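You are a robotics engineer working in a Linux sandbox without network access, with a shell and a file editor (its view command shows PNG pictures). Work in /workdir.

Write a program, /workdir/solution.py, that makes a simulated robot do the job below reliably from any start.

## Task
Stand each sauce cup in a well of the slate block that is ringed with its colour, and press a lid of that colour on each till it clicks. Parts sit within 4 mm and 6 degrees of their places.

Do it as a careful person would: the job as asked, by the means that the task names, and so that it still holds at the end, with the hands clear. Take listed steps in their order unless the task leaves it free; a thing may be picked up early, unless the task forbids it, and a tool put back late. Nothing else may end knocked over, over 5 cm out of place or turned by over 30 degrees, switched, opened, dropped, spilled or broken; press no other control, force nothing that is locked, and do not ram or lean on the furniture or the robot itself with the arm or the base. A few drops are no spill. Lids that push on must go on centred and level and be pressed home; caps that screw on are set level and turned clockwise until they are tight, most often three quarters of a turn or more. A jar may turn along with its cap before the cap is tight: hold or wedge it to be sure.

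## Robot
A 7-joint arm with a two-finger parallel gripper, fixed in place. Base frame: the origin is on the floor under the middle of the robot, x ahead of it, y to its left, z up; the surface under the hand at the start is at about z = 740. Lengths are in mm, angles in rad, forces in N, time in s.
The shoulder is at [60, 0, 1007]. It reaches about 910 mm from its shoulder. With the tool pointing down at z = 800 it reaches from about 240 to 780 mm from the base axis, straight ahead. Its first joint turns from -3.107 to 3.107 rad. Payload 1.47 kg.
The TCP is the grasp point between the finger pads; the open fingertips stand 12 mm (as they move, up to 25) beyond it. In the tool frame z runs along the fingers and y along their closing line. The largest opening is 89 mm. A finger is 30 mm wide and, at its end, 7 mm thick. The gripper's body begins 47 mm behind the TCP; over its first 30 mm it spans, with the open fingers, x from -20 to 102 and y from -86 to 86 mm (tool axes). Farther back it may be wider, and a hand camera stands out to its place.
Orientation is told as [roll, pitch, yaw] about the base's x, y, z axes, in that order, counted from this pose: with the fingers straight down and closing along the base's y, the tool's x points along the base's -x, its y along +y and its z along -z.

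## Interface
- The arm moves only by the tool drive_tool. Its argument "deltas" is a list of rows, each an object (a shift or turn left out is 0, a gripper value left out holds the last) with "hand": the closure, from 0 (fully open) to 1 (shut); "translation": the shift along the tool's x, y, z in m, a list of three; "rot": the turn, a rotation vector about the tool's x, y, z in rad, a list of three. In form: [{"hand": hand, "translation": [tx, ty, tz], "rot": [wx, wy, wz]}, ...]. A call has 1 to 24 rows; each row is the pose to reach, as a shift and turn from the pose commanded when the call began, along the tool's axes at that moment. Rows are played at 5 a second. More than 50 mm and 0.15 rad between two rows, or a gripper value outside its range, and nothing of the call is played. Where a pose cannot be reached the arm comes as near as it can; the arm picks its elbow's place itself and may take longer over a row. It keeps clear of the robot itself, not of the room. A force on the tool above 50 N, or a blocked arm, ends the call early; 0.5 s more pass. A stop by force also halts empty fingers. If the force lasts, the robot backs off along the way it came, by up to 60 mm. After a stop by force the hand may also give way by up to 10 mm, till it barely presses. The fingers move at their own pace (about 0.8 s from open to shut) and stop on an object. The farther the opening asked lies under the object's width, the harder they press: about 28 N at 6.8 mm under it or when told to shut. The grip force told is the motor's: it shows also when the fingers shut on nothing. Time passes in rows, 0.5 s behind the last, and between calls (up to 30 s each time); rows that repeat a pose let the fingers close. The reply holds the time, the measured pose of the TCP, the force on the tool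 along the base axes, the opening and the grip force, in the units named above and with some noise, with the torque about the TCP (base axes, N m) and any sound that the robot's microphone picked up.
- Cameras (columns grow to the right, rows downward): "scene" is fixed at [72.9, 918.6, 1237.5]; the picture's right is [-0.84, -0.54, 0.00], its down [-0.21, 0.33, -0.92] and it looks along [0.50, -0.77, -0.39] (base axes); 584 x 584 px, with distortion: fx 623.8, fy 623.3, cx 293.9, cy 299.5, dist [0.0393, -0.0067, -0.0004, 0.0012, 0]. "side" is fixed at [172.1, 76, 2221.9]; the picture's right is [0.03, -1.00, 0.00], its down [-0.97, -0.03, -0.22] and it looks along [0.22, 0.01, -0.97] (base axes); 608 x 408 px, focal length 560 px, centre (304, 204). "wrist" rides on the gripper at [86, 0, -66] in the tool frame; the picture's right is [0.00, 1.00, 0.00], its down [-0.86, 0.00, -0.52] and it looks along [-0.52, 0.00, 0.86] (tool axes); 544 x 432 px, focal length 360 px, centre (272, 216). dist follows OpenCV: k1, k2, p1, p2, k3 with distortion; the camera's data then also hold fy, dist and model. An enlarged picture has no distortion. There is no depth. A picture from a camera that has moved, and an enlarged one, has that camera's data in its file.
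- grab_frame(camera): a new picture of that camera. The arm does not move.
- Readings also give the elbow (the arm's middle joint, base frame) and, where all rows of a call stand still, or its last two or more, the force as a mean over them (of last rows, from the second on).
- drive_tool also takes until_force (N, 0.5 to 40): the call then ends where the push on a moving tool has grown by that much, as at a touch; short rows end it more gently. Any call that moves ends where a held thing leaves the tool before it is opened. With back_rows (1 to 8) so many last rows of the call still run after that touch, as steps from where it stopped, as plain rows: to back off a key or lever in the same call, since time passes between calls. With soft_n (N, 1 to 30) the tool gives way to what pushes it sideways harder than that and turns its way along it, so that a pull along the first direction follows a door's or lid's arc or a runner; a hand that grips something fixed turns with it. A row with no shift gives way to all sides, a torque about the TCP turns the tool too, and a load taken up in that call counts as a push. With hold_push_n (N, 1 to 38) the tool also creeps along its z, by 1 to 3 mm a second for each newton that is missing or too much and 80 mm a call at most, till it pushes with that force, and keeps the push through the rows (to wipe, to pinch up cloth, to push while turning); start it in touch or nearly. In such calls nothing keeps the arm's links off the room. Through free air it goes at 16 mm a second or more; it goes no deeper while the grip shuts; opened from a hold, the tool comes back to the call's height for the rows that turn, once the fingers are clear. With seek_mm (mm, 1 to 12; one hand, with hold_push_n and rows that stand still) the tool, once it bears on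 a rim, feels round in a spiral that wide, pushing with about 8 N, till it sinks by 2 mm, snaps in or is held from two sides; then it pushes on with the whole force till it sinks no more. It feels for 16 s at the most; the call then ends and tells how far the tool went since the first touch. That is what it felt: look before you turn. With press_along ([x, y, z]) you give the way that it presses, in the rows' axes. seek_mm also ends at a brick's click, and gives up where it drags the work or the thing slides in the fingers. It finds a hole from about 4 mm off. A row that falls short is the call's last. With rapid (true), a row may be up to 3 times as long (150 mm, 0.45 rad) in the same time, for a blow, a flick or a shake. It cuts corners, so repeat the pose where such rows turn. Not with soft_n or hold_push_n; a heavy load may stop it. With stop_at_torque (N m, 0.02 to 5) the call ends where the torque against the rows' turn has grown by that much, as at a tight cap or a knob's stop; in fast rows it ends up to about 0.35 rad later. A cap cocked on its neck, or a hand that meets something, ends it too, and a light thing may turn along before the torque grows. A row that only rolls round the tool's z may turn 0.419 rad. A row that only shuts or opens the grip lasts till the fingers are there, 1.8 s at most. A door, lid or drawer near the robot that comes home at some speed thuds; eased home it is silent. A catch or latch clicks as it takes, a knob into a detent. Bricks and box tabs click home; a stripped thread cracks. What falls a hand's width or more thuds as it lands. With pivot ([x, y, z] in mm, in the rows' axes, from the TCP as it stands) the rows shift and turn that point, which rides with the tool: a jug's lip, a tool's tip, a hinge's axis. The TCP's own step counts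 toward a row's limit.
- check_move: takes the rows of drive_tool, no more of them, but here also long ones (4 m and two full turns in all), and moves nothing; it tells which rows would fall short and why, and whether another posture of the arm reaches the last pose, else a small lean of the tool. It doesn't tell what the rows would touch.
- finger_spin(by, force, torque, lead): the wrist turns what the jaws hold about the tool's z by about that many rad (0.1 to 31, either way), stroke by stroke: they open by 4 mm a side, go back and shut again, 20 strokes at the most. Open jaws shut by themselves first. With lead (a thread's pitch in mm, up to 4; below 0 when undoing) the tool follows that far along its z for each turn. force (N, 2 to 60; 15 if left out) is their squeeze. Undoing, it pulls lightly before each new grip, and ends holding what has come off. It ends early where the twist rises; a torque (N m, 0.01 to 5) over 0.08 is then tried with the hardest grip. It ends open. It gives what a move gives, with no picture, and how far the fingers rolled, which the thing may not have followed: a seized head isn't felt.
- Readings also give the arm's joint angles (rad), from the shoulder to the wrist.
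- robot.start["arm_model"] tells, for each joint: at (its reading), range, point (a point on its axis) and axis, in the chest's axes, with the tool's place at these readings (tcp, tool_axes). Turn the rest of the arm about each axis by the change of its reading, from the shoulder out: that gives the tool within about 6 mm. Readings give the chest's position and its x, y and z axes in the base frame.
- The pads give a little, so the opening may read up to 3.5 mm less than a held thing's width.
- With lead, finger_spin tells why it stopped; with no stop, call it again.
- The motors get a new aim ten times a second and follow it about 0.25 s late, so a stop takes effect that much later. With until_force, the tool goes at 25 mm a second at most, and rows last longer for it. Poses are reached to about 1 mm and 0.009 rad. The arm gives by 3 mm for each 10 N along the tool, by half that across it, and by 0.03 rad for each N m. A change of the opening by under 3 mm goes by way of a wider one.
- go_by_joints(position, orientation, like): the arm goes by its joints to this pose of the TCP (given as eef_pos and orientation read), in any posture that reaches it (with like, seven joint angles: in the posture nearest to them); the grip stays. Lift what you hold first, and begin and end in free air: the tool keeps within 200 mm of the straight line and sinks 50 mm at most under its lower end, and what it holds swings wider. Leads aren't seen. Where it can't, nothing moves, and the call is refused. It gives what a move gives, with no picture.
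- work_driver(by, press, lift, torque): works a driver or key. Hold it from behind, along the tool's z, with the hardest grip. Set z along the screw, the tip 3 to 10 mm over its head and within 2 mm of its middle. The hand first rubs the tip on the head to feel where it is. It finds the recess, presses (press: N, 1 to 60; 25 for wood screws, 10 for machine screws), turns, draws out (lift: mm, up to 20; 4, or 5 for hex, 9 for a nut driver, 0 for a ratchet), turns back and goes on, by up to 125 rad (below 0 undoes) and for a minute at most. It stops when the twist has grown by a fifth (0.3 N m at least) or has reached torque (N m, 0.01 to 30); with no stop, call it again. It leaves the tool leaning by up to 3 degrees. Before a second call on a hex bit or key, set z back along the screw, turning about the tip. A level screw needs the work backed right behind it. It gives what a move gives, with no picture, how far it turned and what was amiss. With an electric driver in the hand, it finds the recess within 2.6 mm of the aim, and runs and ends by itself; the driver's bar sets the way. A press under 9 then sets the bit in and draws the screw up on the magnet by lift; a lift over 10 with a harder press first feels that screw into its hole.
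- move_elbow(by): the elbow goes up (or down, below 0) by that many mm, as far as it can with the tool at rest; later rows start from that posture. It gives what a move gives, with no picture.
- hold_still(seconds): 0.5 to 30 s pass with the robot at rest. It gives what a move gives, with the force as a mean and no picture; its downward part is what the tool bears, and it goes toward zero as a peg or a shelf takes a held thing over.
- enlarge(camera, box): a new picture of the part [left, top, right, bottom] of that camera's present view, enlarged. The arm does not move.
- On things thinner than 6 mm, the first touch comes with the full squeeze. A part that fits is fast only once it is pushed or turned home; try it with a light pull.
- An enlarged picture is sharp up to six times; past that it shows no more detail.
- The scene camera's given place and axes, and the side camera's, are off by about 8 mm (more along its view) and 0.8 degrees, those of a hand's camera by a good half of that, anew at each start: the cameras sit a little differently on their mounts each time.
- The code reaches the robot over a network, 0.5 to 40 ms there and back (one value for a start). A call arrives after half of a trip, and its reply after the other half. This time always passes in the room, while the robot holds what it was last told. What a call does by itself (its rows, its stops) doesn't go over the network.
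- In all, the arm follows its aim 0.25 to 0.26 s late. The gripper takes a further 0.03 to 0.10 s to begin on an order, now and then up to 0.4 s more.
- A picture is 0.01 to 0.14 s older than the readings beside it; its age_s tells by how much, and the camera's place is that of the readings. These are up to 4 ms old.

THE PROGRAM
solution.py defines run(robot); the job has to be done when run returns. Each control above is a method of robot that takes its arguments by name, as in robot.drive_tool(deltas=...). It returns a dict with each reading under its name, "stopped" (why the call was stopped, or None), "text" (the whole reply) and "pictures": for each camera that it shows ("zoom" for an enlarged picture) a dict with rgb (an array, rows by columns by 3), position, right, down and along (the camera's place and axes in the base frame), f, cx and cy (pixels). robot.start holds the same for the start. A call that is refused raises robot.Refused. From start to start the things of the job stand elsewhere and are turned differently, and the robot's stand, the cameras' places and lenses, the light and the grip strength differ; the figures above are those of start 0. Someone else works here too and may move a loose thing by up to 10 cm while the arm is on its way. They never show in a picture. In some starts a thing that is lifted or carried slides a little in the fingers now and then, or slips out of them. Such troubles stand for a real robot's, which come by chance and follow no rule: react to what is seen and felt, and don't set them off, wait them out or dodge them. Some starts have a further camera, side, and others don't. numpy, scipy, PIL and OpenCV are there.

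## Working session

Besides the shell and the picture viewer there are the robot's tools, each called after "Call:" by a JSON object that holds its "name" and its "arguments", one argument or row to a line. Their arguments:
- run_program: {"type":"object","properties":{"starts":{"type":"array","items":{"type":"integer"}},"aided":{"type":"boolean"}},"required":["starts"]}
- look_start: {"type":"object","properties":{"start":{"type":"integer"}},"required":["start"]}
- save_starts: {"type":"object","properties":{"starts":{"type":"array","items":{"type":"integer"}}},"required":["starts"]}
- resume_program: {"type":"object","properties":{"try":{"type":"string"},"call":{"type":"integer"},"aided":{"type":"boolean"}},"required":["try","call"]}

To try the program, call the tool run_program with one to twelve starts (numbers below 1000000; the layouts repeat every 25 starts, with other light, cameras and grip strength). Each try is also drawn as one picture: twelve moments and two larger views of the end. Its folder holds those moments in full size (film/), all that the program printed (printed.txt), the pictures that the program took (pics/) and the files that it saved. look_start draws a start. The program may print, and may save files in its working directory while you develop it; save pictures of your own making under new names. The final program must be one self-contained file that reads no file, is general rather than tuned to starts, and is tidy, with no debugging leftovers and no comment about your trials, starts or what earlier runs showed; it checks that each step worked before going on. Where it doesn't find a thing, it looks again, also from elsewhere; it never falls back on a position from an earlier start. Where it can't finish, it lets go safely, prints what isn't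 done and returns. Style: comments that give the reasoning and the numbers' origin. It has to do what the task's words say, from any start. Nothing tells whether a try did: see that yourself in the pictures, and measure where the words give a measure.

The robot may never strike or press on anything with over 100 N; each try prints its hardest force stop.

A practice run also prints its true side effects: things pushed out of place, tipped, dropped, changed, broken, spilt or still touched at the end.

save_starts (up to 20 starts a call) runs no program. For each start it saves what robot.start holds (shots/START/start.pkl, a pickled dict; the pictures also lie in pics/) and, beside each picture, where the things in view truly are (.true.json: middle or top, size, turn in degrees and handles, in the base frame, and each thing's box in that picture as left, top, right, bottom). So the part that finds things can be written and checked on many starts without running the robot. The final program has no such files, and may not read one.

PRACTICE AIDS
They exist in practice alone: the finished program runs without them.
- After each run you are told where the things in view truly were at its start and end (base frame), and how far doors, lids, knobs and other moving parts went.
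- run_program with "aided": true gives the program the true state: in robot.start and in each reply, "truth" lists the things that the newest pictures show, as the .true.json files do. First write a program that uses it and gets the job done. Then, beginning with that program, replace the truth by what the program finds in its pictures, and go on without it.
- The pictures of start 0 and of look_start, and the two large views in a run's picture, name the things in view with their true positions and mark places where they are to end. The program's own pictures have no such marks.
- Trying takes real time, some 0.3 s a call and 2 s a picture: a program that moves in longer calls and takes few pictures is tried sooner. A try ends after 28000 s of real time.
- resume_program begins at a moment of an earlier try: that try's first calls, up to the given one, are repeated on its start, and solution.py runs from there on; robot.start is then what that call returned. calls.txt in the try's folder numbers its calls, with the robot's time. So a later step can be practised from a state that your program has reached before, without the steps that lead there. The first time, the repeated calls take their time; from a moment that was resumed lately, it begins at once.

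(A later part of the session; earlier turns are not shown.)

```bash
cd /workdir && cat src/p4_scene.py src/p5_plan.py
```

```text
# --------------------------------------------------------------------------- what stands where

SURE = 0.5              # true fits show 0.6 to 0.9 of their outline, false ones under 0.4
LIKELY = 0.38           # enough where a thing is expected, and shaded or partly hidden
CLEAR_SPOT = 0.42       # parts give spots of 0.7 and more, the block's rings about 0.35
CLUTTER_HEIGHT = 57.0   # the tallest that a part gets: a cup that lies on a board
SEAT_HEIGHT = {"cup": BLOCK_SIZE[2] - WELL_DEPTH,
               "lid": BLOCK_SIZE[2] - WELL_DEPTH + HEIGHT["cup"] - LID_OVERLAP}
MOST_OFFSET, MOST_TILT = 4.0, np.radians(6)     # from the task


class Scene:
    """What is known of the table and the things on it."""

    def __init__(self):
        self.table = TABLE_GUESS
        self.tabletop = self.block = self.leaflet = None
        self.boards = []
        self.rings = []         # the colour of each well
        self.loose = []         # the parts that are not in their places yet
        self.placed = {}        # (kind, well): the part's pose in the block's axes

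    def seat(self, kind, well):
        """Where a part belongs. A cup has play in its well, so a lid's place follows the cup."""
        x, y, _ = self.placed["cup", well].pos if kind == "lid" else WELLS[well]
        return self.block.then(level_pose(x, y, SEAT_HEIGHT[kind]))

    def placed_part(self, kind, well):
        return Part(kind, self.rings[well], self.block.then(self.placed[kind, well]))

    def all_parts(self):
        return self.loose + [self.placed_part(*key) for key in self.placed]

    def open_wells(self, kind, colour=None):
        """The wells that wait for such a part."""
        return [well for well, ring in enumerate(self.rings)
                if colour in (None, ring) and (kind, well) not in self.placed
                and (kind == "cup" or ("cup", well) in self.placed)]

    def sits_in(self, part, well):
        return (length(part.pose.pos - self.seat(part.kind, well).pos) < MOST_OFFSET
                and part.tilt < MOST_TILT)

    def note_placed(self, part, well):
        x, y, _ = self.block.inner(part.face)
        self.placed[part.kind, well] = level_pose(x, y, SEAT_HEIGHT[part.kind])

    def strike_off(self, kind, well):
        """Counts a placed part as loose again, so that it gets a close look."""
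        self.loose.append(self.placed_part(kind, well))
        del self.placed[kind, well]

    def over_block(self, place, margin=0.0):
        return clearance([[*place[:2], self.table]], [slab(self.block, BLOCK_SIZE)]) < margin

    def forget(self, part):
        self.loose = [other for other in self.loose if other is not part]

    def within_table(self, place):
        """How far a place lies within the table's edge."""
        return cv2.pointPolygonTest(self.tabletop, (float(place[0]), float(place[1])), True)

    def mask_leaflet(self, view):
        """The leaflet shows printed cups and lids, which must not be taken for real ones."""
        if self.leaflet is not None:
            depth, width, height = LEAFLET_SIZE
            profile = np.vstack([np.linspace((0, 0), (LEAFLET_SLOPE, height), 12), (depth, 0)])
            points = self.leaflet.outer([(x, y, z) for x, z in profile
                                         for y in np.linspace(-width / 2, width / 2, 12)])
            points = points[view.pose.inner(points)[:, 2] > 20]
            if len(points):
                view.hide(points, 3)

    def _bounds(self, floor, margin):
        """The table up to that height over it, and the leaflet with the stand behind it."""
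        bounds = [slab(level_pose(z=self.table), (4000, 4000, floor))]
        if self.leaflet is not None:
            depth, width, height = LEAFLET_SIZE
            sheet = self.leaflet.then(Pose(np.zeros(3), turn([0, np.arctan2(LEAFLET_SLOPE, height), 0])))
            bounds.append(Box(sheet, (-margin, -width / 2 - margin, -margin),
                              (depth, width / 2 + margin, np.hypot(LEAFLET_SLOPE, height) + margin)))
        return bounds

    def airspace(self):
        """The obstacles on the way. Parts get moved unseen, so any spot may hold one."""
        return self._bounds(CLUTTER_HEIGHT, 6)

    def obstacles(self, margin, but=None):
        """All that stands about, wider by the margin."""
        return (self._bounds(0, margin + 5) + [slab(self.block, BLOCK_SIZE, margin)]
                + [slab(board, BOARD_SIZE, margin / 2) for board in self.boards]
                + [Drum(p.pose, RADIUS[p.kind] + margin, HEIGHT[p.kind])
                   for p in self.all_parts() if p is not but])

    def track_block(self, views, held=()):
        """Measures the block afresh, also where it has been moved; tells whether it was found."""
        views = [v.without(held) for v in views]
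        found = fit_block([v.without(self.all_parts()) for v in views], self.block)
        if found.score < SURE:
            rough = find_block(views, self.table)
            if rough is None:
                return False
            # The block looks the same after a half turn, but nobody is taken to turn it so far.
            if rough.rot[:, 0] @ self.block.rot[:, 0] < 0:
                rough = rough.then(level_pose(yaw=np.pi))
            found = fit_block(views, rough)
            if found.score < LIKELY:
                return False
        self.block = found.pose
        return True

    def take_stock(self, views, least=CLEAR_SPOT):
        """Brings the list of loose parts up to date wherever the views show the table."""
        def showing(points):
            return sorted((v for v in views if v.sees(points) > 0.6), key=lambda v: -v.sees(points))[:3]

        known, self.loose = self.loose, []
        for part in known:
            if not showing(part.skin):
                self.loose.append(part)
                continue
            self._enter(*best_fit(showing(part.skin), tilted_guesses(part, 0.2)))
        for colour, place in coloured_spots(views, self.table + 22, least):
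            seen_by = showing(place + circle(RADIUS["cup"], 0, 12))
            if not seen_by or self.within_table(place) < 10:
                continue
            if not seen_by[0].without(self.all_parts()).sees(place):
                continue
            floors = [self.table]
            if self.over_block(place, 20):
                floors += [self.table + BLOCK_SIZE[2], self.table + SEAT_HEIGHT["lid"] + LID_OVERLAP]
            self._enter(*max((recognise(seen_by, colour, place, floor) for floor in floors), key=itemgetter(1)))

    def _enter(self, part, score):
        """Lists a part, unless its fit is poor, sinks into the table or doubles another."""
        sunk = self.table - part.skin[:, 2].min()
        if score < SURE or sunk > 10 or any(
                other.kind == part.kind and length(other.middle - part.middle) < HEIGHT[part.kind] * 0.8
                for other in self.all_parts()):
            return
        wells = [w for w in self.open_wells("cup", part.colour) if part.kind == "cup" and self.sits_in(part, w)]
        if wells:
            self.note_placed(part, wells[0])
        else:
            self.loose.append(part._replace(pose=part.pose.shifted(UP * max(sunk, 0))))


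# --------------------------------------------------------------------------- choosing poses

MOST_TWIST = 2.15       # with the elbow swung out, the last joint is then near its stop
HEADROOM = 12.0         # kept from all obstacles on the way; long moves arrive up to 4 mm off
# The pads bear on the widest circle and reach so far below it. That leaves their lowest
# corner 1.5 mm over a lid's underside, and 7 mm over the block at a cup in its well.
GRIP_HEIGHT = {"cup": HEIGHT["cup"], "lid": LID_TOP[1]}
GRIP_DEPTH = {"cup": 12.0, "lid": 6.9}
RELEASE_GAP = 5.0       # on each side of a part that is let go

Hold = namedtuple("Hold", "pose opening hover way")


def grip_pose(kind, azimuth, pitch):
    """The tool's pose in a part's axes: closing across it, and pitched about that line.

    A pitched pad hangs down by one corner, so the hold moves toward that corner.
    """
    depth, sin = GRIP_DEPTH[kind], max(abs(np.sin(pitch)), 1e-6)
    from_side = min(PAD_HALF_WIDTH, depth / 2 / sin)
    from_tip = min(depth, (depth - from_side * sin) / max(np.cos(pitch), 1e-6))
    rot = turn(UP * azimuth) @ turn([0, pitch, 0]) @ TOOL_DOWN
    touch = [np.sign(pitch) * (from_side - PAD_HALF_WIDTH), 0, tip_length(2 * RADIUS[kind]) - from_tip]
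    return Pose(UP * GRIP_HEIGHT[kind] - rot @ touch, rot)


def way_out(pose):
    """The steepest way up on which the pads pass what stands between them."""
    return unit(UP - pose.rot[:, 1] * pose.rot[2, 1])


class Planner:
    """Finds poses that are in reach and clear of everything, and the ways to them."""

    def __init__(self, arm, scene):
        self.arm, self.scene = arm, scene

    def strain(self, pose):
        """A cost for leaning, twisting and stretching; infinite where the arm cannot go."""
        lean, twist = self.arm.lean_and_twist(pose)
        slack = self.arm.slack(pose)
        if abs(twist) > MOST_TWIST or slack < 3 or length(lean) > 1.3:
            return np.inf
        return 0.8 * length(lean) ** 2 + 0.04 * twist ** 2 + 0.8 * max(0, 1 - slack / 25) ** 2

    def hover(self, pose, points):
        """The pose drawn back till the points are clear of all that stands on the table."""
        out = way_out(pose)
        lack = self.scene.table + CLUTTER_HEIGHT + HEADROOM - pose.outer(points)[:, 2].min()
        return pose.shifted(out * max(lack, 0) / out[2])

    def way_to(self, goal, points, then=()):
        """Poses that lead to the goal, straight if possible, else higher and nearer the robot."""
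        arm, airspace = self.arm, self.scene.airspace()
        need = min(HEADROOM, *(arm.room(p, points, airspace) for p in (arm.pose, goal))) - 3
        for pull, rise in ((0, 0), (0, 25), (70, 25), (140, 50), (240, 100)):
            detour = [p.shifted([-np.clip(p.pos[0] - 450, 0, pull), 0, rise]) for p in (arm.pose, goal)]
            way = detour + [goal] if rise else [goal]
            if (all(arm.slack(p) > 0 and arm.room(p, points, airspace) > need for p in arm.path(way, 25))
                    and arm.can_reach(way + list(then))):
                return way
        return None

    def _first_clear(self, options, kind, riding=np.zeros((0, 3)), but=None):
        """The cheapest of the options (cost, pose, opening, margin) that can be carried out.

        The fingers must be clear both open and on the part, there and on the way down.
        """
        ranked = sorted(((cost + self.strain(pose), pose, *rest) for cost, pose, *rest in options),
                        key=itemgetter(0))
        refusals = 0
        for cost, pose, opening, margin in ranked:
            if cost == np.inf or refusals == 8:
                break
            obstacles = self.scene.obstacles(margin, but)
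            points = np.vstack([hand_points(opening), hand_points(2 * RADIUS[kind])])
            hover = self.hover(pose, np.vstack([points, riding]))
            if all(self.arm.room(pose.shifted((hover.pos - pose.pos) * share), points, obstacles) > 0.3
                   for share in (0, 0.15, 0.4, 1)):
                way = self.way_to(hover, np.vstack([points, riding]), [pose])
                if way:
                    return Hold(pose, opening, hover, way)
                refusals += 1
        return None

    def to_grip(self, part):
        """A hold on the part, along its axis where reach and neighbours allow."""
        pitches = [0, 8, 16, 24, 31, 38, 45, 52]
        if part.tilt > 1:
            pitches += [60, 75, 90, 105, 120]
        options = []
        for azimuth, pitch in product(np.radians(range(0, 360, 15)),
                                      np.radians(pitches + [-p for p in pitches[1:]])):
            pose = part.pose.then(grip_pose(part.kind, azimuth, pitch))
            # Pitched below zero, the camera would hang low over the block.
            cost = (0.3 * abs(pitch) + pitch ** 2) * (2 if pitch < 0 else 1)
            # Where it is tight: less opening, less margin, and at last a shallower hold.
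            for extra, gap, margin, rise in ((0, 8, 5, 0), (0.3, 5, 2.5, 0.5), (1, 3, 0.5, 1.5)):
                options.append((cost + extra, pose.shifted(UP * rise), 2 * (RADIUS[part.kind] + gap), margin))
        return self._first_clear(options, part.kind, but=part)

    def to_put(self, held, target):
        """A hold that brings the held part to the target, turned about the vertical at will."""
        options = []
        now = self.arm.pose.then(held.pose)
        aligned = turn(swing(now.axis, target.axis)) @ now.rot
        for yaw, (extra, margin) in product(np.radians(range(-180, 180, 15)), ((0, 3), (0.5, 0))):
            pose = Pose(target.pos, turn(UP * yaw) @ aligned).then(held.pose.inverse())
            options.append((extra + 0.1 * abs(yaw), pose, 2 * (RADIUS[held.kind] + RELEASE_GAP), margin))
        return self._first_clear(options, held.kind, held.skin)

    def free_spots(self):
        """Places on the bare table with room round them, well within reach; the best first."""
        spots = np.array([self.arm.shoulder * [1, 1, 0] + [r * np.cos(b), r * np.sin(b), self.scene.table]
                          for r in range(340, 600, 30) for b in np.radians(range(-66, 67, 4))])
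        room = np.min([o.distance(spots + UP * 4) for o in self.scene.obstacles(0)[1:]]
                      + [[self.scene.within_table(spot) - 30 for spot in spots]], axis=0)
        merit = np.minimum(room, 100) - 0.05 * np.linalg.norm(spots - self.arm.pose.pos, axis=1)
        return [spots[i] for i in np.argsort(-merit) if room[i] > 45]

    def to_see(self, target, distance, points, unlike=None, twist=None):
        """The way to a pose whose camera faces the target, from another side than the view unlike."""
        arm = self.arm
        outward = turn(UP * arm.bearing(target))
        options = []
        for ahead, aside, turned, farther in product((0, 0.3, 0.6, 0.9, 1.2), (0, -0.35, 0.35),
                                                     np.linspace(-2, 2, 9), (0, 70)):
            rot = arm.compose(target, outward @ [aside, -ahead, 0], turned).rot
            along = rot @ CAMERA_ALONG
            pose = Pose(target - along * (distance + farther) - rot @ CAMERA_PLACE, rot)
            # Flatter than 50 degrees, neighbours hide the target; two views need 25 degrees
            # between them to tell heights.
            if angle_between(along, -UP) > 0.87 or unlike and angle_between(along, unlike.pose.axis) < 0.44:
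                continue
            effort = 0.2 * length(turn_between(arm.pose.rot, rot)) if twist is None else abs(turned - twist)
            options.append((self.strain(pose) + effort + farther / 100, pose))
        airspace = self.scene.airspace()
        clear = (pose for cost, pose in sorted(options, key=itemgetter(0))
                 if cost < np.inf and arm.room(pose, points, airspace) > HEADROOM
                 and clearance(np.linspace(pose.outer(CAMERA_PLACE), target, 12)[:-2], airspace[1:]) > 25)
        return next(filter(None, (self.way_to(pose, points) for pose in islice(clear, 8))), None)
```

```bash
cd /workdir && cat src/p2_vision.py src/p3_parts.py
```

```text
# --------------------------------------------------------------------------- pictures

COLOURS = ("red", "yellow", "cream")

# The plan is a picture of the table from above that covers all that the arm can reach.
PLAN_ORIGIN, PLAN_STEP, PLAN_SIZE = np.array([150.0, -850.0]), 2.0, (450, 850)


def ramp(values, zero, one):
    return np.clip((values - zero) / (one - zero), 0, 1)


def tones(rgb):
    """Log of red/green, of blue/green and of green. Shade changes only the last of them."""
    logs = np.log(cv2.GaussianBlur(rgb, (0, 0), 0.8) + 6)
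    return np.dstack([logs[..., 0] - logs[..., 1], logs[..., 2] - logs[..., 1], logs[..., 1]])


def wood_tone(views):
    """The commonest warm tone is the table's; it serves as the grey card."""
    seen = np.vstack([tones(v.rgb)[::4, ::4].reshape(-1, 3) for v in views])
    seen = seen[(seen[:, 2] > np.log(45)) & (seen[:, 0] - seen[:, 1] > 0.12)]
    counts, reds, blues = np.histogram2d(*seen[:, :2].T, bins=100, range=[[-1, 1]] * 2)
    i, j = np.unravel_index(cv2.GaussianBlur(counts, (0, 0), 2).argmax(), counts.shape)
    near = np.linalg.norm(seen[:, :2] - [reds[i], blues[j]], axis=1) < 0.08
    return np.median(seen[near], axis=0)


class View:
    """A picture of the hand camera, with its geometry and the materials that it shows."""

    def __init__(self, picture, tool, opening, mount_error, wood):
        axes = np.c_[picture["right"], picture["down"], picture["along"]]
        self.told = Pose(np.array(picture["position"]), Rotation.from_matrix(axes).as_matrix())
        self.pose = self.told.then(mount_error)
        self.tool = tool
        self.focal = picture["f"]
        self.centre = np.array([picture["cx"], picture["cy"]]) - 0.5     # as array indices
        self.rgb = picture["rgb"].astype(np.float32)
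        self.wood = wood
        self.open = np.ones(self.rgb.shape[:2], np.float32)
        for low, high in finger_boxes(opening)[:6]:
            self.hide(tool.outer(list(product(*zip(low, high)))), 5)

    def project(self, points):
        local = self.pose.inner(points)
        return local[..., :2] / np.maximum(local[..., 2:], 5.0) * self.focal + self.centre

    def on_level(self, point, z):
        """Where the line of sight through the point meets the height z."""
        ray = point - self.pose.pos
        return self.pose.pos + ray * (z - self.pose.pos[2]) / ray[2]

    def hide(self, points, margin):
        """Leaves out what a convex thing covers, and a margin of pixels round it."""
        hull = cv2.convexHull(np.round(self.project(points)).astype(np.int32))
        cv2.fillConvexPoly(self.open, hull, 0)
        cv2.polylines(self.open, [hull], True, 0, 2 * margin)

    def without(self, parts):
        """The same view, less what the parts cover."""
        view = copy(self)
        view.open = self.open.copy()
        for part in parts:
            if self.pose.inner(part.skin)[:, 2].min() > 20:
                view.hide(part.skin, 3)
        return view

    @staticmethod
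    def sample(image, pixels):
        grid = pixels.reshape(len(pixels), -1, 2).astype(np.float32)
        values = cv2.remap(image, grid, None, cv2.INTER_LINEAR)
        return values.reshape(pixels.shape[:-1] + image.shape[2:])

    def sees(self, points):
        """The share of the points that are in sight."""
        return float(np.mean(self.sample(self.open, self.project(np.atleast_2d(points))) > 0.5))

    def share(self, material, points):
        """The share of the material at those of the points that are in sight."""
        pixels = self.project(points)
        weight = self.sample(self.open, pixels)
        return float(self.sample(self.materials[material], pixels) @ weight / (weight.sum() + 1e-6))

    @cached_property
    def materials(self):
        """For each material, how much each pixel looks like it (0 to 1).

        The bounds lie between the materials' tones, taken relative to the wood's.
        """
        red, blue, light = (tones(self.rgb) - self.wood).astype(np.float32).transpose(2, 0, 1)
        pale = ramp(blue - red, 0.10, 0.22) * ramp(red, 0.0, -0.05) * ramp(blue, 0.62, 0.48)
        return {"red": ramp(red, 0.20, 0.34),
                "yellow": ramp(blue, -0.16, -0.34) * ramp(red, 0.34, 0.20),
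                "cream": pale * ramp(light, -0.55, -0.25),
                "blue": ramp(blue, 0.48, 0.62),
                "brown": ramp(blue + red, 0.10, 0.20) * ramp(red, -0.08, -0.02) * ramp(red, 0.34, 0.24),
                "dark": ramp(light + red, -0.3, -0.8)}

    def plan(self, image, z):
        """The image as it lies on the plan at the height z."""
        corners = np.float32([[0, 0], [1, 0], [0, 1]]) * PLAN_STEP + PLAN_ORIGIN
        origin, along, across = self.pose.inner(np.c_[corners, np.full(3, z)])
        lens = np.array([[self.focal, 0, self.centre[0]], [0, self.focal, self.centre[1]], [0, 0, 1]])
        return cv2.warpPerspective(image, lens @ np.c_[along - origin, across - origin, origin],
                                   PLAN_SIZE, flags=cv2.INTER_LINEAR | cv2.WARP_INVERSE_MAP)


def mosaic(views, material, z):
    seen = sum(v.plan(v.open, z) for v in views)
    return sum(v.plan(v.materials[material] * v.open, z) for v in views) / np.maximum(seen, 0.5)


def best_match(plan, pattern, reach, yaws):
    """Finds the place and yaw at which a pattern fits the plan best.

    pattern(x, y) lists pairs of an area and its weight; the score is the weighted sum of the
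    plan's means over the areas. Gives (score, x, y, yaw).
    """
    ticks = np.arange(-round(reach / PLAN_STEP), round(reach / PLAN_STEP) + 1) * PLAN_STEP
    x, y = np.meshgrid(ticks, ticks)
    matches = []
    for yaw in yaws:
        cos, sin = np.cos(yaw), np.sin(yaw)
        kernel = sum(area * weight / area.sum()
                     for area, weight in pattern(cos * x + sin * y, cos * y - sin * x))
        scores = cv2.filter2D(plan, -1, kernel.astype(np.float32), borderType=cv2.BORDER_CONSTANT)
        _, score, _, cell = cv2.minMaxLoc(scores)
        matches.append((score, *(PLAN_ORIGIN + np.array(cell) * PLAN_STEP), yaw))
    return max(matches)


# --------------------------------------------------------------------------- fitting outlines

# An outline is a function (pose, view) -> points and tangents, in the thing's own axes, of
# the edges that the view should show.

Edges = namedtuple("Edges", "points normals offsets strengths")
Fit = namedtuple("Fit", "pose score")

# Red less green, blue less green and brightness. Hue counts most, so shadows mislead less.
EDGE_MIX = np.float32([[1.6, -1.6, 0], [0, -1.2, 1.2], [0.35, 0.35, 0]]).T


def find_edges(view, outline, pose, spread, darker_outside=False):
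    """Looks for the picture's edge across each point of an outline, within about spread mm.

    Gives the points that are in sight, their normals in space, how far along them the edges
    lie, and how distinct these are (0 to 1).
    """
    local, tangents = outline(pose, view)
    points, tangents = pose.outer(local), tangents @ pose.rot.T
    normals = unit(np.cross(points - view.pose.pos, tangents))
    pixels = view.project(points)
    across = view.project(points + normals) - pixels
    along = view.project(points + tangents) - pixels
    # Half a pixel to a step, yet no more steps than a wide search needs.
    step = max(0.5 / np.median(np.linalg.norm(across, axis=1)), spread / 8)
    count = int(np.ceil(2 * spread / step)) + 3
    offsets = np.arange(-count, count + 1) * step
    lines = pixels[:, None] + across[:, None] * offsets[:, None]
    seen = view.sample(view.open, lines) > 0.99
    # Three lines side by side even out grain and the herbs in the sauce.
    rgb = sum(view.sample(view.rgb, lines + along[:, None] * side) for side in (-0.9, 0, 0.9)) / 3
    # Slopes count relative to the line's level; the offset keeps dark grain from looking large.
    slopes = gaussian_filter1d(rgb, 1.3, axis=1, order=1) / (rgb.mean(axis=1, keepdims=True) + 25) @ EDGE_MIX
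    contrast = np.linalg.norm(slopes, axis=2) * minimum_filter1d(seen, 7, axis=1)
    if darker_outside:
        contrast *= slopes[..., 2] < 0
    before, here, after = contrast[:, :-2], contrast[:, 1:-1], contrast[:, 2:]
    strength = here ** 2 / (here ** 2 + 0.014 ** 2) * (here >= before) * (here >= after)
    merit = strength * here ** 0.25 * np.exp(-0.5 * (offsets[1:-1] / spread) ** 2)
    best = np.arange(len(points)), merit.argmax(axis=1)
    between = (after - before)[best] / (2 * (2 * here - before - after)[best] + 1e-9)
    found = offsets[1:-1][best[1]] + np.clip(between, -0.5, 0.5) * step
    keep = seen[:, count - 3:count + 4].all(axis=1)
    return Edges(points[keep], normals[keep], found[keep], strength[best][keep])


def join(edge_sets):
    return Edges(*(np.concatenate(column) for column in zip(*edge_sets)))


def leverage(edges, frame):
    """How each edge point moves along its normal as the thing shifts and turns in a frame."""
    return np.c_[edges.normals @ frame.rot,
                 np.cross(edges.points - frame.pos, edges.normals) @ frame.rot]


def robust_step(matrix, edges, spread, doubt, so_far):
    """The change that brings an outline onto its edges, heedless of stray ones.

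    doubt tells how far each unknown may be from its first guess, and so_far how far it
    has come.
    """
    prior = np.diag(1 / np.maximum(doubt, 1e-5) ** 2)
    noise = max(0.5, spread / 2)
    change = np.zeros(len(doubt))
    for scale in (1.5, 0.7, 0.4):
        misfit = (edges.offsets - matrix @ change) / (scale * spread)
        weighted = matrix.T * (edges.strengths / (1 + misfit ** 2) ** 2 / noise ** 2)
        change = np.linalg.solve(weighted @ matrix + prior, weighted @ edges.offsets - prior @ so_far)
    return change


def support(edges, tolerance):
    """The share of an outline that has a distinct edge on it. A few points prove little."""
    return float(np.sum(edges.strengths * np.exp(-0.5 * (edges.offsets / tolerance) ** 2))
                 / max(len(edges.offsets), 50))


def fit(views, outline, pose, doubt, spreads, frame=None, **options):
    """Moves a thing from the given pose till its outline lies on the edges of all views.

    doubt holds three shifts and three turns, along the axes of frame and about its origin
    (by default the base axes and the thing's origin); a zero keeps that one as it is.
    """
    frame = frame or Pose(pose.pos, np.eye(3))
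    in_frame = frame.inverse().then(pose)
    so_far = np.zeros(6)
    for spread in spreads:
        edges = join(find_edges(v, outline, pose, spread, **options) for v in views)
        change = robust_step(leverage(edges, frame), edges, spread, doubt, so_far)
        so_far += change
        frame = frame.then(Pose(change[:3], turn(change[3:])))
        pose = frame.then(in_frame)
    edges = join(find_edges(v, outline, pose, spreads[-1], **options) for v in views)
    return Fit(pose, support(edges, 0.6 * spreads[-1]))


def circle_edge(radius, height, count):
    points = circle(radius, height, count)
    return points, np.cross(UP, points) / radius


def line_edges(corners, count):
    shares = (np.arange(count)[:, None] + 0.5) / count
    sides = list(zip(np.array(corners[:-1], float), np.array(corners[1:], float)))
    return (np.vstack([a + (b - a) * shares for a, b in sides]),
            np.vstack([np.tile(unit(b - a), (count, 1)) for a, b in sides]))


# --------------------------------------------------------------------------- block, boards, leaflet

ON_TABLE = np.array([20, 20, 0, 0, 0, 0.2])     # the doubt of a thing that can only slide
WELLS = np.array([(i * WELL_PITCH, j * WELL_PITCH, 0) for i in (-1, 0, 1) for j in (-0.5, 0.5)])


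def ring_outline(_pose, _view):
    """The rings' outer edges, which neither cups nor lids cover from above."""
    points, tangents = circle_edge(RING_RADII[1], RING_HEIGHT, 40)
    return np.vstack([points + well for well in WELLS]), np.tile(tangents, (len(WELLS), 1))


def fit_block(views, pose, spreads=(4, 2, 1, 0.7)):
    return fit(views, ring_outline, pose, ON_TABLE, spreads, darker_outside=True)


def find_block(views, table):
    """The block is the dark rectangle with six light rings. Gives its rough pose, or None."""
    def pattern(x, y):
        radius = np.min([np.hypot(x - wx, y - wy) for wx, wy, _ in WELLS], axis=0)
        edge = np.maximum(np.abs(x) - BLOCK_SIZE[0] / 2, np.abs(y) - BLOCK_SIZE[1] / 2)
        return [((edge < 0) & (radius > RING_RADII[1] + 2), 1.0),
                ((radius > RING_RADII[0]) & (radius < RING_RADII[1]), -0.7),
                ((edge > 4) & (edge < 16), -0.3)]

    score, x, y, yaw = best_match(mosaic(views, "dark", table + RING_HEIGHT), pattern, 176,
                                  np.radians(np.arange(0, 180, 3)))
    return level_pose(x, y, table, yaw) if score > 0.3 else None


def calibrate(views, block):
    """Finds how the camera sits on its mount, and with that the block's true pose.

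    The rings are level and must come out in one place, however the hand is turned and
    tilted. Gives the mount's error and the block's fit.
    """
    error = Pose(np.zeros(3), np.eye(3))
    doubt = np.array([10, 10, 15, 0.02, 0.02, 0.02, 30, 30, 30, 0, 0, 0.2])
    so_far = np.zeros(12)
    for spread in (7, 7, 5, 3, 2, 1, 1, 0.7, 0.7):
        for view in views:
            view.pose = view.told.then(error)
        sets = [find_edges(v, ring_outline, block, spread, darker_outside=True) for v in views]
        matrix = np.vstack([np.c_[-leverage(e, v.pose), leverage(e, block)] for e, v in zip(sets, views)])
        change = robust_step(matrix, join(sets), spread, doubt, so_far)
        so_far += change
        error = error.then(Pose(change[:3], turn(change[3:6])))
        block = block.then(Pose(change[6:9], turn(change[9:])))
    for view in views:
        view.pose = view.told.then(error)
    return error, fit_block(views, block, (0.7,))


def ring_colours(views, block):
    ring = circle(RING_RADII[1] - 2.5, RING_HEIGHT, 24)
    return [max(COLOURS, key=lambda c: sum(v.share(c, block.outer(ring + well)) for v in views))
            for well in WELLS]


def find_tabletop(views, table):
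    """The outline round all the wood in sight, as points (x, y); beyond lie floor and wall."""
    seen = sum(v.plan(v.open, table) for v in views) > 0.5
    wood = seen & (sum(mosaic(views, m, table) for m in views[0].materials) < 0.3)
    cells = cv2.findNonZero(cv2.morphologyEx(np.uint8(wood), cv2.MORPH_OPEN, np.ones((15, 15))))
    return np.float32(PLAN_ORIGIN + cv2.convexHull(cells)[:, 0] * PLAN_STEP)


def find_boards(views, table):
    """The poses of the two boards; a finger must not come down on their edges."""
    half_x, half_y, height = BOARD_SIZE[0] / 2, BOARD_SIZE[1] / 2, BOARD_SIZE[2]

    def pattern(x, y):
        edge = np.maximum(np.abs(x) - half_x, np.abs(y) - half_y)
        return [(edge < 0, 0.5), ((edge > -16) & (edge < 0), 0.5), ((edge > 0) & (edge < 16), -1.0)]

    def outline(_pose, _view):
        return line_edges([(i * half_x, j * half_y, height - 1)
                           for i, j in ((1, 1), (-1, 1), (-1, -1), (1, -1), (1, 1))], 20)

    boards = []
    for material in ("blue", "brown"):
        score, x, y, yaw = best_match(mosaic(views, material, table + height), pattern, 184,
                                      np.radians(np.arange(0, 180, 4)))
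        if score > 0.3:
            boards.append(fit(views, outline, level_pose(x, y, table, yaw), ON_TABLE, (5, 3, 2)).pose)
    return boards


def find_leaflet(views, table):
    """The pose of the middle of the sheet's lower edge, x pointing to its back; or None."""
    half, rise = LEAFLET_SIZE[1] / 2, LEAFLET_SIZE[2]

    def pattern(x, y):
        # The ends tell the sheet's lower edge from the foot of the wall, which runs on.
        within, beside = np.abs(y) < half, np.abs(np.abs(y) - half - 30) < 25
        return [(within & (x > 0) & (x < 16), 1.0), (within & (x < 0) & (x > -12), -0.8),
                (beside & (x > 0) & (x < 16), -0.6)]

    def outline(_pose, _view):
        return line_edges([(LEAFLET_SLOPE / 2, half, rise / 2), (0, half, 1), (0, -half, 1),
                           (LEAFLET_SLOPE / 2, -half, rise / 2)], 30)

    score, x, y, yaw = best_match(mosaic(views, "cream", table), pattern, 270,
                                  np.radians(np.arange(-60, 61, 2)))
    if score < 0.35:
        return None
    return fit(views, outline, level_pose(x, y, table, yaw), ON_TABLE, (8, 5, 3, 2)).pose


# --------------------------------------------------------------------------- cups and lids

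# Circles that show as edges, as (radius, height). A cup is clear: what shows is its sauce.
SAUCE_TOP, CUP_FOOT = (22.15, 29.4), (18.5, 1.2)
LID_TOP, LID_FOOT = (28.1, 8.4), (28.1, 0.2)
RECESS_TOP, RECESS_FOOT = (23.0, 9.5), (22.0, 7.7)
ENDS = {"cup": (CUP_FOOT, SAUCE_TOP), "lid": (LID_FOOT, LID_TOP)}
LYING_TILT = np.pi / 2 - np.arctan2(RADIUS["cup"] - CUP_FOOT[0], HEIGHT["cup"])


class Part(namedtuple("Part", "kind colour pose")):
    """A cup or a lid; its pose lies in the middle of its underside."""

    @property
    def middle(self):
        return self.pose.outer(UP * HEIGHT[self.kind] / 2)

    @property
    def face(self):
        """The middle of the sauce's or the lid's top."""
        return self.pose.outer(UP * ENDS[self.kind][1][1])

    @property
    def tilt(self):
        return angle_between(self.pose.axis, UP)

    @property
    def solid(self):
        return Drum(self.pose, RADIUS[self.kind], HEIGHT[self.kind])

    @property
    def skin(self):
        """Points round its lower and upper edge."""
        return self.pose.outer(np.vstack([circle(ENDS[self.kind][0][0], 0, 24),
                                          circle(RADIUS[self.kind], HEIGHT[self.kind], 24)]))

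    def __str__(self):
        return f"{self.colour} {self.kind}"


def part_outline(kind, detail, pose, view):
    """The edges of a part that are in sight: the two ends and the flanks of a cut cone.

    Edges that run close together mislead a wide search, so detail picks "face" (the top's
    edge), "silhouette" or "all".
    """
    foot, top = ENDS[kind]
    if detail == "face":
        return circle_edge(*top, 56)
    eye = pose.inner(view.pose.pos)
    flare = (top[0] - foot[0]) / (top[1] - foot[1])
    # The wall faces the eye within this angle on either side of the eye's bearing.
    cosine = (foot[0] + flare * (eye[2] - foot[1])) / max(length(eye[:2]), 1e-6)
    half_angle, bearing = np.arccos(np.clip(cosine, -1, 1)), np.arctan2(eye[1], eye[0])
    # Seen from above, the foot lies in the part's own shade and is given fewer points.
    foot_count = 20 if detail == "all" and unit(eye)[2] > 0.6 else 56
    edges = []
    for end, count, face_shows in ((foot, foot_count, eye[2] < foot[1]), (top, 56, eye[2] > top[1])):
        points, tangents = circle_edge(*end, count)
        wall_shows = np.abs(wrap(np.arctan2(points[:, 1], points[:, 0]) - bearing)) < half_angle
        shows = wall_shows | face_shows if detail == "all" else wall_shows ^ face_shows
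        edges.append((points[shows], tangents[shows]))
    if abs(cosine) < 0.6:
        for angle in (bearing - half_angle, bearing + half_angle):
            ends = [(r * np.cos(angle), r * np.sin(angle), z) for r, z in (foot, top)]
            edges.append(line_edges(ends, 1 + int((top[1] - foot[1]) * length(unit(eye)[:2]) / 4)))
    if detail == "all" and kind == "lid" and eye[2] > HEIGHT["lid"]:
        edges += [circle_edge(*RECESS_TOP, 28), circle_edge(*RECESS_FOOT, 28)]
    return tuple(np.vstack(column) for column in zip(*edges))


def fit_part(views, part, detail, spreads, doubt=(10, 10, 4, 0.15, 0.15, 0.15), axes=np.eye(3)):
    """Fits a part to the views; gives its new self and the share of its outline that shows.

    It turns about the middle of its top face, whose place the pictures tell best.
    """
    pose, score = fit(views, partial(part_outline, part.kind, detail), part.pose, np.array(doubt),
                      spreads, Pose(part.face, axes))
    return part._replace(pose=pose), score


def best_fit(views, guesses, **freedom):
    """Fits each guess roughly and then in detail; gives the winner and its score."""
    pixel = np.mean([length(v.pose.pos - guesses[0].face) / v.focal for v in views])
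    rough = []
    for guess in guesses:
        # A pale wall takes on the table's hue and leaves the face to stand out; a deep
        # colour shows as a silhouette.
        for detail in ("all" if guess.kind == "cup" else "silhouette", "face"):
            part, _ = fit_part(views, guess, detail, (5, 3, 2), **freedom)
            if all(length(part.face - p.face) > 0.7 or angle_between(part.pose.axis, p.pose.axis) > 0.03
                   for p in rough):
                rough.append(part)
    finest = np.clip(pixel, 0.6, 1.5)
    return max((fit_part(views, part, "all", (1.5, 1.5, 1, finest, finest), **freedom) for part in rough),
               key=itemgetter(1))


def tilted_guesses(part, angle):
    """The part itself, and tipped by the angle to six sides about the middle of its face."""
    hinge = Pose(part.face, part.pose.rot)
    turns = [Pose(np.zeros(3), turn(axis)) for axis in circle(angle, 0, 6)]
    return [part] + [part._replace(pose=hinge.then(t).then(hinge.inverse()).then(part.pose)) for t in turns]


def disc_scores(shares, seen, core, halo):
    """How much more of a colour there is within the radius core than in the band halo."""
    ticks = np.arange(-(halo[1] // PLAN_STEP), halo[1] // PLAN_STEP + 1) * PLAN_STEP
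    radius = np.hypot(*np.meshgrid(ticks, ticks))
    means = []
    for area, least in ((radius < core, 0.7), ((radius > halo[0]) & (radius < halo[1]), 0.1)):
        kernel = np.float32(area / area.sum())
        means.append(cv2.filter2D(shares, -1, kernel) / np.maximum(cv2.filter2D(seen, -1, kernel), least))
    return means[0] - means[1]


def coloured_spots(views, z, least):
    """Where a part-sized patch of one of the colours stands out; as (colour, place)."""
    seen = np.minimum(sum(v.plan(v.open, z) for v in views), 1)
    scores = np.array([disc_scores(mosaic(views, c, z), seen, 17, (34, 44)) for c in COLOURS])
    best = scores.max(axis=0)
    while True:
        _, score, _, cell = cv2.minMaxLoc(best)
        if score < least:
            return
        yield COLOURS[scores[:, cell[1], cell[0]].argmax()], np.r_[PLAN_ORIGIN + np.array(cell) * PLAN_STEP, z]
        cv2.circle(best, cell, int(34 / PLAN_STEP), 0, -1)


def centre_of_patch(views, colour, place, radius, reach=20.0):
    """The middle of a level disc of that colour within reach of the place."""
    cells = int((reach + radius + 8) / PLAN_STEP)
    ticks = np.arange(-cells, cells + 1) * PLAN_STEP
    x, y = np.meshgrid(ticks, ticks)
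    grid = place + np.dstack([x, y, 0 * x])
    pixels = [v.project(grid) for v in views]
    seen = sum(v.sample(v.open, p) for v, p in zip(views, pixels))
    shares = sum(v.sample(v.materials[colour], p) * v.sample(v.open, p) for v, p in zip(views, pixels))
    scores = disc_scores(shares / np.maximum(seen, 0.5), np.minimum(seen, 1), radius, (radius, radius + 8))
    scores -= 0.02 * (np.hypot(x, y) / reach) ** 2 + (np.hypot(x, y) > reach)
    return grid.reshape(-1, 3)[scores.argmax()]


def part_at(kind, colour, point, height, axis=UP):
    """A part whose axis passes through the point at the given height over its underside."""
    return Part(kind, colour, Pose(point - axis * height, turn(swing(UP, axis))))


def recognise(views, colour, place, floor):
    """Tells what makes a spot of colour by trying each way that a part can rest on the floor."""
    def centre(height, radius):
        near = np.mean([v.on_level(place, floor + height) for v in views], axis=0)
        return centre_of_patch(views, colour, near, radius)

    found = []
    for kind, (_, (radius, height)) in ENDS.items():
        guess = part_at(kind, colour, centre(height + BOARD_SIZE[2] / 2, radius), height)
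        found.append(best_fit(views, [guess]))
    if max(score for _, score in found) < 0.6:
        middle = centre(23, 20)
        found.append(best_fit(views, [part_at("cup", colour, middle, 16, axis)
                                      for axis in circle(np.sin(LYING_TILT), np.cos(LYING_TILT), 16)]))
    return max(found, key=itemgetter(1))
```

Call:
{"name": "run_program", "arguments": {
  "starts": [1,12,102,106],
  "aided": true
}}

```text
start 1: the program ran to its end; ended at 591 s after 585 calls; force stops 0; side effects: none; picture: runs/016_start1/film.png
truly, at the start (base frame, mm): slate sauce block middle [592.0, -25.0, 754.0], turned -88.0 degrees; tartar sauce cup middle [712.0, 345.0, 758.0], turned -76.0 degrees; hot sauce cup middle [495.0, 318.0, 766.0], turned -35.0 degrees; tartar sauce cup middle [418.0, 75.0, 758.0], turned -112.0 degrees; mustard sauce cup middle [498.0, 234.0, 766.0], turned 55.0 degrees; tartar sauce cup middle [614.0, 355.0, 761.0], turned -35.0 degrees; hot sauce cup middle [675.0, 244.0, 766.0], turned -29.0 degrees; cream cup lid middle [698.0, -320.0, 753.0], turned 130.0 degrees; red cup lid middle [643.0, -415.0, 752.0], turned -157.0 degrees; cream cup lid middle [697.0, -227.0, 753.0], turned 120.0 degrees; yellow cup lid middle [569.0, -305.0, 753.0], turned 107.0 degrees; cream cup lid middle [420.0, -155.0, 745.0], turned 58.0 degrees; red cup lid middle [490.0, -425.0, 749.0], turned -27.0 degrees; brown cup board middle [610.0, 220.0, 744.0], turned -90.0 degrees
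truly, at the end (base frame, mm): slate sauce block middle [592.0, -25.0, 754.0], turned -88.0 degrees; tartar sauce cup middle [552.0, -24.0, 770.0], turned -76.0 degrees; hot sauce cup middle [635.0, -22.0, 770.0], turned -34.0 degrees; tartar sauce cup middle [636.0, -106.0, 770.0], turned -112.0 degrees; mustard sauce cup middle [550.0, 57.0, 770.0], turned 55.0 degrees; tartar sauce cup middle [632.0, 59.0, 770.0], turned -133.0 degrees; hot sauce cup middle [553.0, -108.0, 770.0], turned -27.0 degrees; cream cup lid middle [552.0, -24.0, 787.0], turned 129.0 degrees; red cup lid middle [635.0, -22.0, 787.0], turned -156.0 degrees; cream cup lid middle [632.0, 59.0, 787.0], turned 120.0 degrees; yellow cup lid middle [550.0, 57.0, 787.0], turned 107.0 degrees; cream cup lid middle [636.0, -106.0, 787.0], turned 58.0 degrees; red cup lid middle [553.0, -108.0, 787.0], turned -27.0 degrees; sauce cup leaflet middle [857.0, -30.0, 873.0], turned -90.0 degrees; blue lid board middle [614.0, -311.0, 744.0], turned -88.0 degrees; brown cup board middle [610.0, 220.0, 744.0], turned -90.0 degrees
Setback: the cream cup does not come to rest over its place.
All cups stand in their wells, and all lids have clicked on.
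calls 585 pics 115 t 591.1 cpu 27 elbow 1055.9

start 12: the program ran to its end; ended at 548 s after 531 calls; force stops 0; side effects: none; picture: runs/016_start12/film.png
truly, at the start (base frame, mm): slate sauce block middle [657.0, 163.0, 754.0], turned 92.0 degrees; tartar sauce cup middle [665.0, 534.0, 763.0], turned -44.0 degrees; hot sauce cup middle [421.0, 374.0, 758.0], turned 139.0 degrees; tartar sauce cup middle [544.0, 441.0, 766.0], turned -99.0 degrees; mustard sauce cup middle [405.0, 472.0, 758.0], turned -62.0 degrees; tartar sauce cup middle [553.0, 519.0, 766.0], turned 141.0 degrees; hot sauce cup middle [417.0, 147.0, 758.0], turned -40.0 degrees; cream cup lid middle [463.0, -17.0, 749.0], turned -94.0 degrees; red cup lid middle [556.0, -99.0, 753.0], turned -87.0 degrees; cream cup lid middle [491.0, -186.0, 753.0], turned -52.0 degrees; yellow cup lid middle [648.0, -262.0, 745.0], turned -36.0 degrees; cream cup lid middle [703.0, -26.0, 753.0], turned 9.0 degrees; red cup lid middle [890.0, -106.0, 745.0], turned -177.0 degrees; blue lid board middle [607.0, -118.0, 744.0], turned -91.0 degrees
truly, at the end (base frame, mm): slate sauce block middle [657.0, 163.0, 754.0], turned 92.0 degrees; tartar sauce cup middle [613.0, 244.0, 770.0], turned -45.0 degrees; hot sauce cup middle [616.0, 162.0, 770.0], turned 140.0 degrees; tartar sauce cup middle [620.0, 81.0, 770.0], turned -100.0 degrees; mustard sauce cup middle [702.0, 84.0, 770.0], turned -63.0 degrees; tartar sauce cup middle [699.0, 165.0, 770.0], turned 142.0 degrees; hot sauce cup middle [695.0, 246.0, 770.0], turned -41.0 degrees; cream cup lid middle [699.0, 165.0, 787.0], turned -94.0 degrees; red cup lid middle [695.0, 246.0, 787.0], turned -87.0 degrees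; cream cup lid middle [620.0, 81.0, 787.0], turned -52.0 degrees; yellow cup lid middle [702.0, 84.0, 787.0], turned -37.0 degrees; cream cup lid middle [613.0, 244.0, 787.0], turned 9.0 degrees; red cup lid middle [890.0, -106.0, 745.0], turned -177.0 degrees; sauce cup leaflet middle [865.0, 155.0, 873.0], turned -90.0 degrees; brown cup board middle [610.0, 420.0, 744.0], turned -90.0 degrees; blue lid board middle [607.0, -118.0, 744.0], turned -91.0 degrees
Setback: the fingers cannot get at the red lid.
Setback: the fingers cannot get at the red lid.
Setback: the fingers cannot get at the red lid.
Setback: the fingers cannot get at the red lid.
Setback: the fingers cannot get at the red lid.
Setback: the fingers cannot get at the red lid.
Setback: the fingers cannot get at the red lid.
Setback: the fingers cannot get at the red lid.
Setback: the fingers cannot get at the red lid.
Setback: the fingers cannot get at the red lid.
Setback: the fingers cannot get at the red lid.
Setback: the fingers cannot get at the red lid.
Setback: the fingers cannot get at the red lid.
Setback: the fingers cannot get at the red lid.
Setback: the fingers cannot get at the red lid.
Setback: the fingers cannot get at the red lid.
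Not in place: a red lid.
calls 531 pics 106 t 548.0 cpu 30 elbow 1057.0

start 102: the program ran to its end; ended at 483 s after 444 calls; force stops 0; side effects: none; picture: runs/016_start102/film.png
truly, at the start (base frame, mm): slate sauce block middle [605.0, 55.0, 754.0], turned -90.0 degrees; tartar sauce cup middle [561.0, 330.0, 766.0], turned 58.0 degrees; hot sauce cup middle [453.0, 126.0, 758.0], turned -72.0 degrees; tartar sauce cup middle [458.0, 23.0, 758.0], turned 83.0 degrees; mustard sauce cup middle [800.0, 444.0, 758.0], turned 124.0 degrees; tartar sauce cup middle [389.0, 221.0, 758.0], turned -176.0 degrees; hot sauce cup middle [588.0, 469.0, 758.0], turned -155.0 degrees; cream cup lid middle [407.0, -264.0, 745.0], turned 42.0 degrees; red cup lid middle [425.0, -162.0, 745.0], turned 83.0 degrees; cream cup lid middle [723.0, -251.0, 753.0], turned 83.0 degrees; yellow cup lid middle [469.0, -63.0, 745.0], turned 93.0 degrees; cream cup lid middle [628.0, -209.0, 753.0], turned -68.0 degrees; red cup lid middle [747.0, -374.0, 745.0], turned 158.0 degrees; blue lid board middle [610.0, -210.0, 744.0], turned -90.0 degrees
truly, at the end (base frame, mm): slate sauce block middle [605.0, 55.0, 754.0], turned -90.0 degrees; tartar sauce cup middle [566.0, 56.0, 770.0], turned 58.0 degrees; hot sauce cup middle [564.0, -28.0, 770.0], turned -73.0 degrees; tartar sauce cup middle [646.0, 139.0, 770.0], turned 80.0 degrees; mustard sauce cup middle [566.0, 138.0, 770.0], turned 124.0 degrees; tartar sauce cup middle [646.0, -26.0, 770.0], turned -176.0 degrees; hot sauce cup middle [646.0, 55.0, 770.0], turned -154.0 degrees; cream cup lid middle [646.0, -26.0, 787.0], turned 42.0 degrees; red cup lid middle [646.0, 55.0,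 787.0], turned 83.0 degrees; cream cup lid middle [566.0, 56.0, 787.0], turned 86.0 degrees; yellow cup lid middle [566.0, 138.0, 787.0], turned 92.0 degrees; cream cup lid middle [646.0, 139.0, 787.0], turned -67.0 degrees; red cup lid middle [564.0, -28.0, 787.0], turned 159.0 degrees; sauce cup leaflet middle [865.0, 55.0, 873.0], turned -90.0 degrees; brown cup board middle [616.0, 336.0, 744.0], turned -95.0 degrees; blue lid board middle [610.0, -210.0, 744.0], turned -90.0 degrees
Setback: the cream cup cannot be put in place as it is held.
Setback: the cream cup is not between the fingers.
All cups stand in their wells, and all lids have clicked on.
calls 444 pics 80 t 482.6 cpu 22 elbow 1021.9

start 106: the program ran to its end; ended at 575 s after 580 calls; force stops 0; side effects: none; picture: runs/016_start106/film.png
truly, at the start (base frame, mm): slate sauce block middle [655.0, 5.0, 754.0], turned -90.0 degrees; tartar sauce cup middle [738.0, 369.0, 766.0], turned 72.0 degrees; hot sauce cup middle [651.0, 348.0, 766.0], turned -24.0 degrees; tartar sauce cup middle [525.0, 200.0, 763.0], turned -173.0 degrees; mustard sauce cup middle [802.0, 271.0, 762.0], turned -21.0 degrees; tartar sauce cup middle [514.0, -29.0, 758.0], turned 142.0 degrees; hot sauce cup middle [631.0, 206.0, 766.0], turned -47.0 degrees; cream cup lid middle [660.0, -267.0, 753.0], turned 172.0 degrees; red cup lid middle [489.0, -216.0, 745.0], turned 1.0 degrees; cream cup lid middle [733.0, -169.0, 753.0], turned -80.0 degrees; yellow cup lid middle [541.0, -342.0, 751.0], turned 61.0 degrees; cream cup lid middle [875.0, -267.0, 745.0], turned 108.0 degrees; red cup lid middle [642.0, -429.0, 745.0], turned -54.0 degrees
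truly, at the end (base frame, mm): slate sauce block middle [655.0, 5.0, 754.0], turned -90.0 degrees; tartar sauce cup middle [614.0, 6.0, 770.0], turned 72.0 degrees; hot sauce cup middle [697.0, 6.0, 770.0], turned -23.0 degrees; tartar sauce cup middle [697.0, -75.0, 770.0], turned -174.0 degrees; mustard sauce cup middle [616.0, 86.0, 770.0], turned -19.0 degrees; tartar sauce cup middle [697.0, 87.0, 770.0], turned 143.0 degrees; hot sauce cup middle [614.0, -76.0, 770.0], turned -46.0 degrees; cream cup lid middle [614.0, 6.0, 787.0], turned 171.0 degrees; red cup lid middle [697.0, 6.0, 787.0], turned 1.0 degrees; cream cup lid middle [697.0, 87.0, 787.0], turned -80.0 degrees; yellow cup lid middle [616.0, 86.0, 787.0], turned 60.0 degrees; cream cup lid middle [875.0, -267.0, 745.0], turned 108.0 degrees; red cup lid middle [642.0, -429.0, 745.0], turned -54.0 degrees; sauce cup leaflet middle [914.0, 4.0, 873.0], turned -90.0 degrees; blue lid board middle [660.0, -260.0, 744.0], turned -90.0 degrees; brown cup board middle [660.0, 270.0, 744.0], turned -90.0 degrees
Not in place: a cream lid, a red lid.
calls 580 pics 118 t 575.0 cpu 36 elbow 1066.9
```

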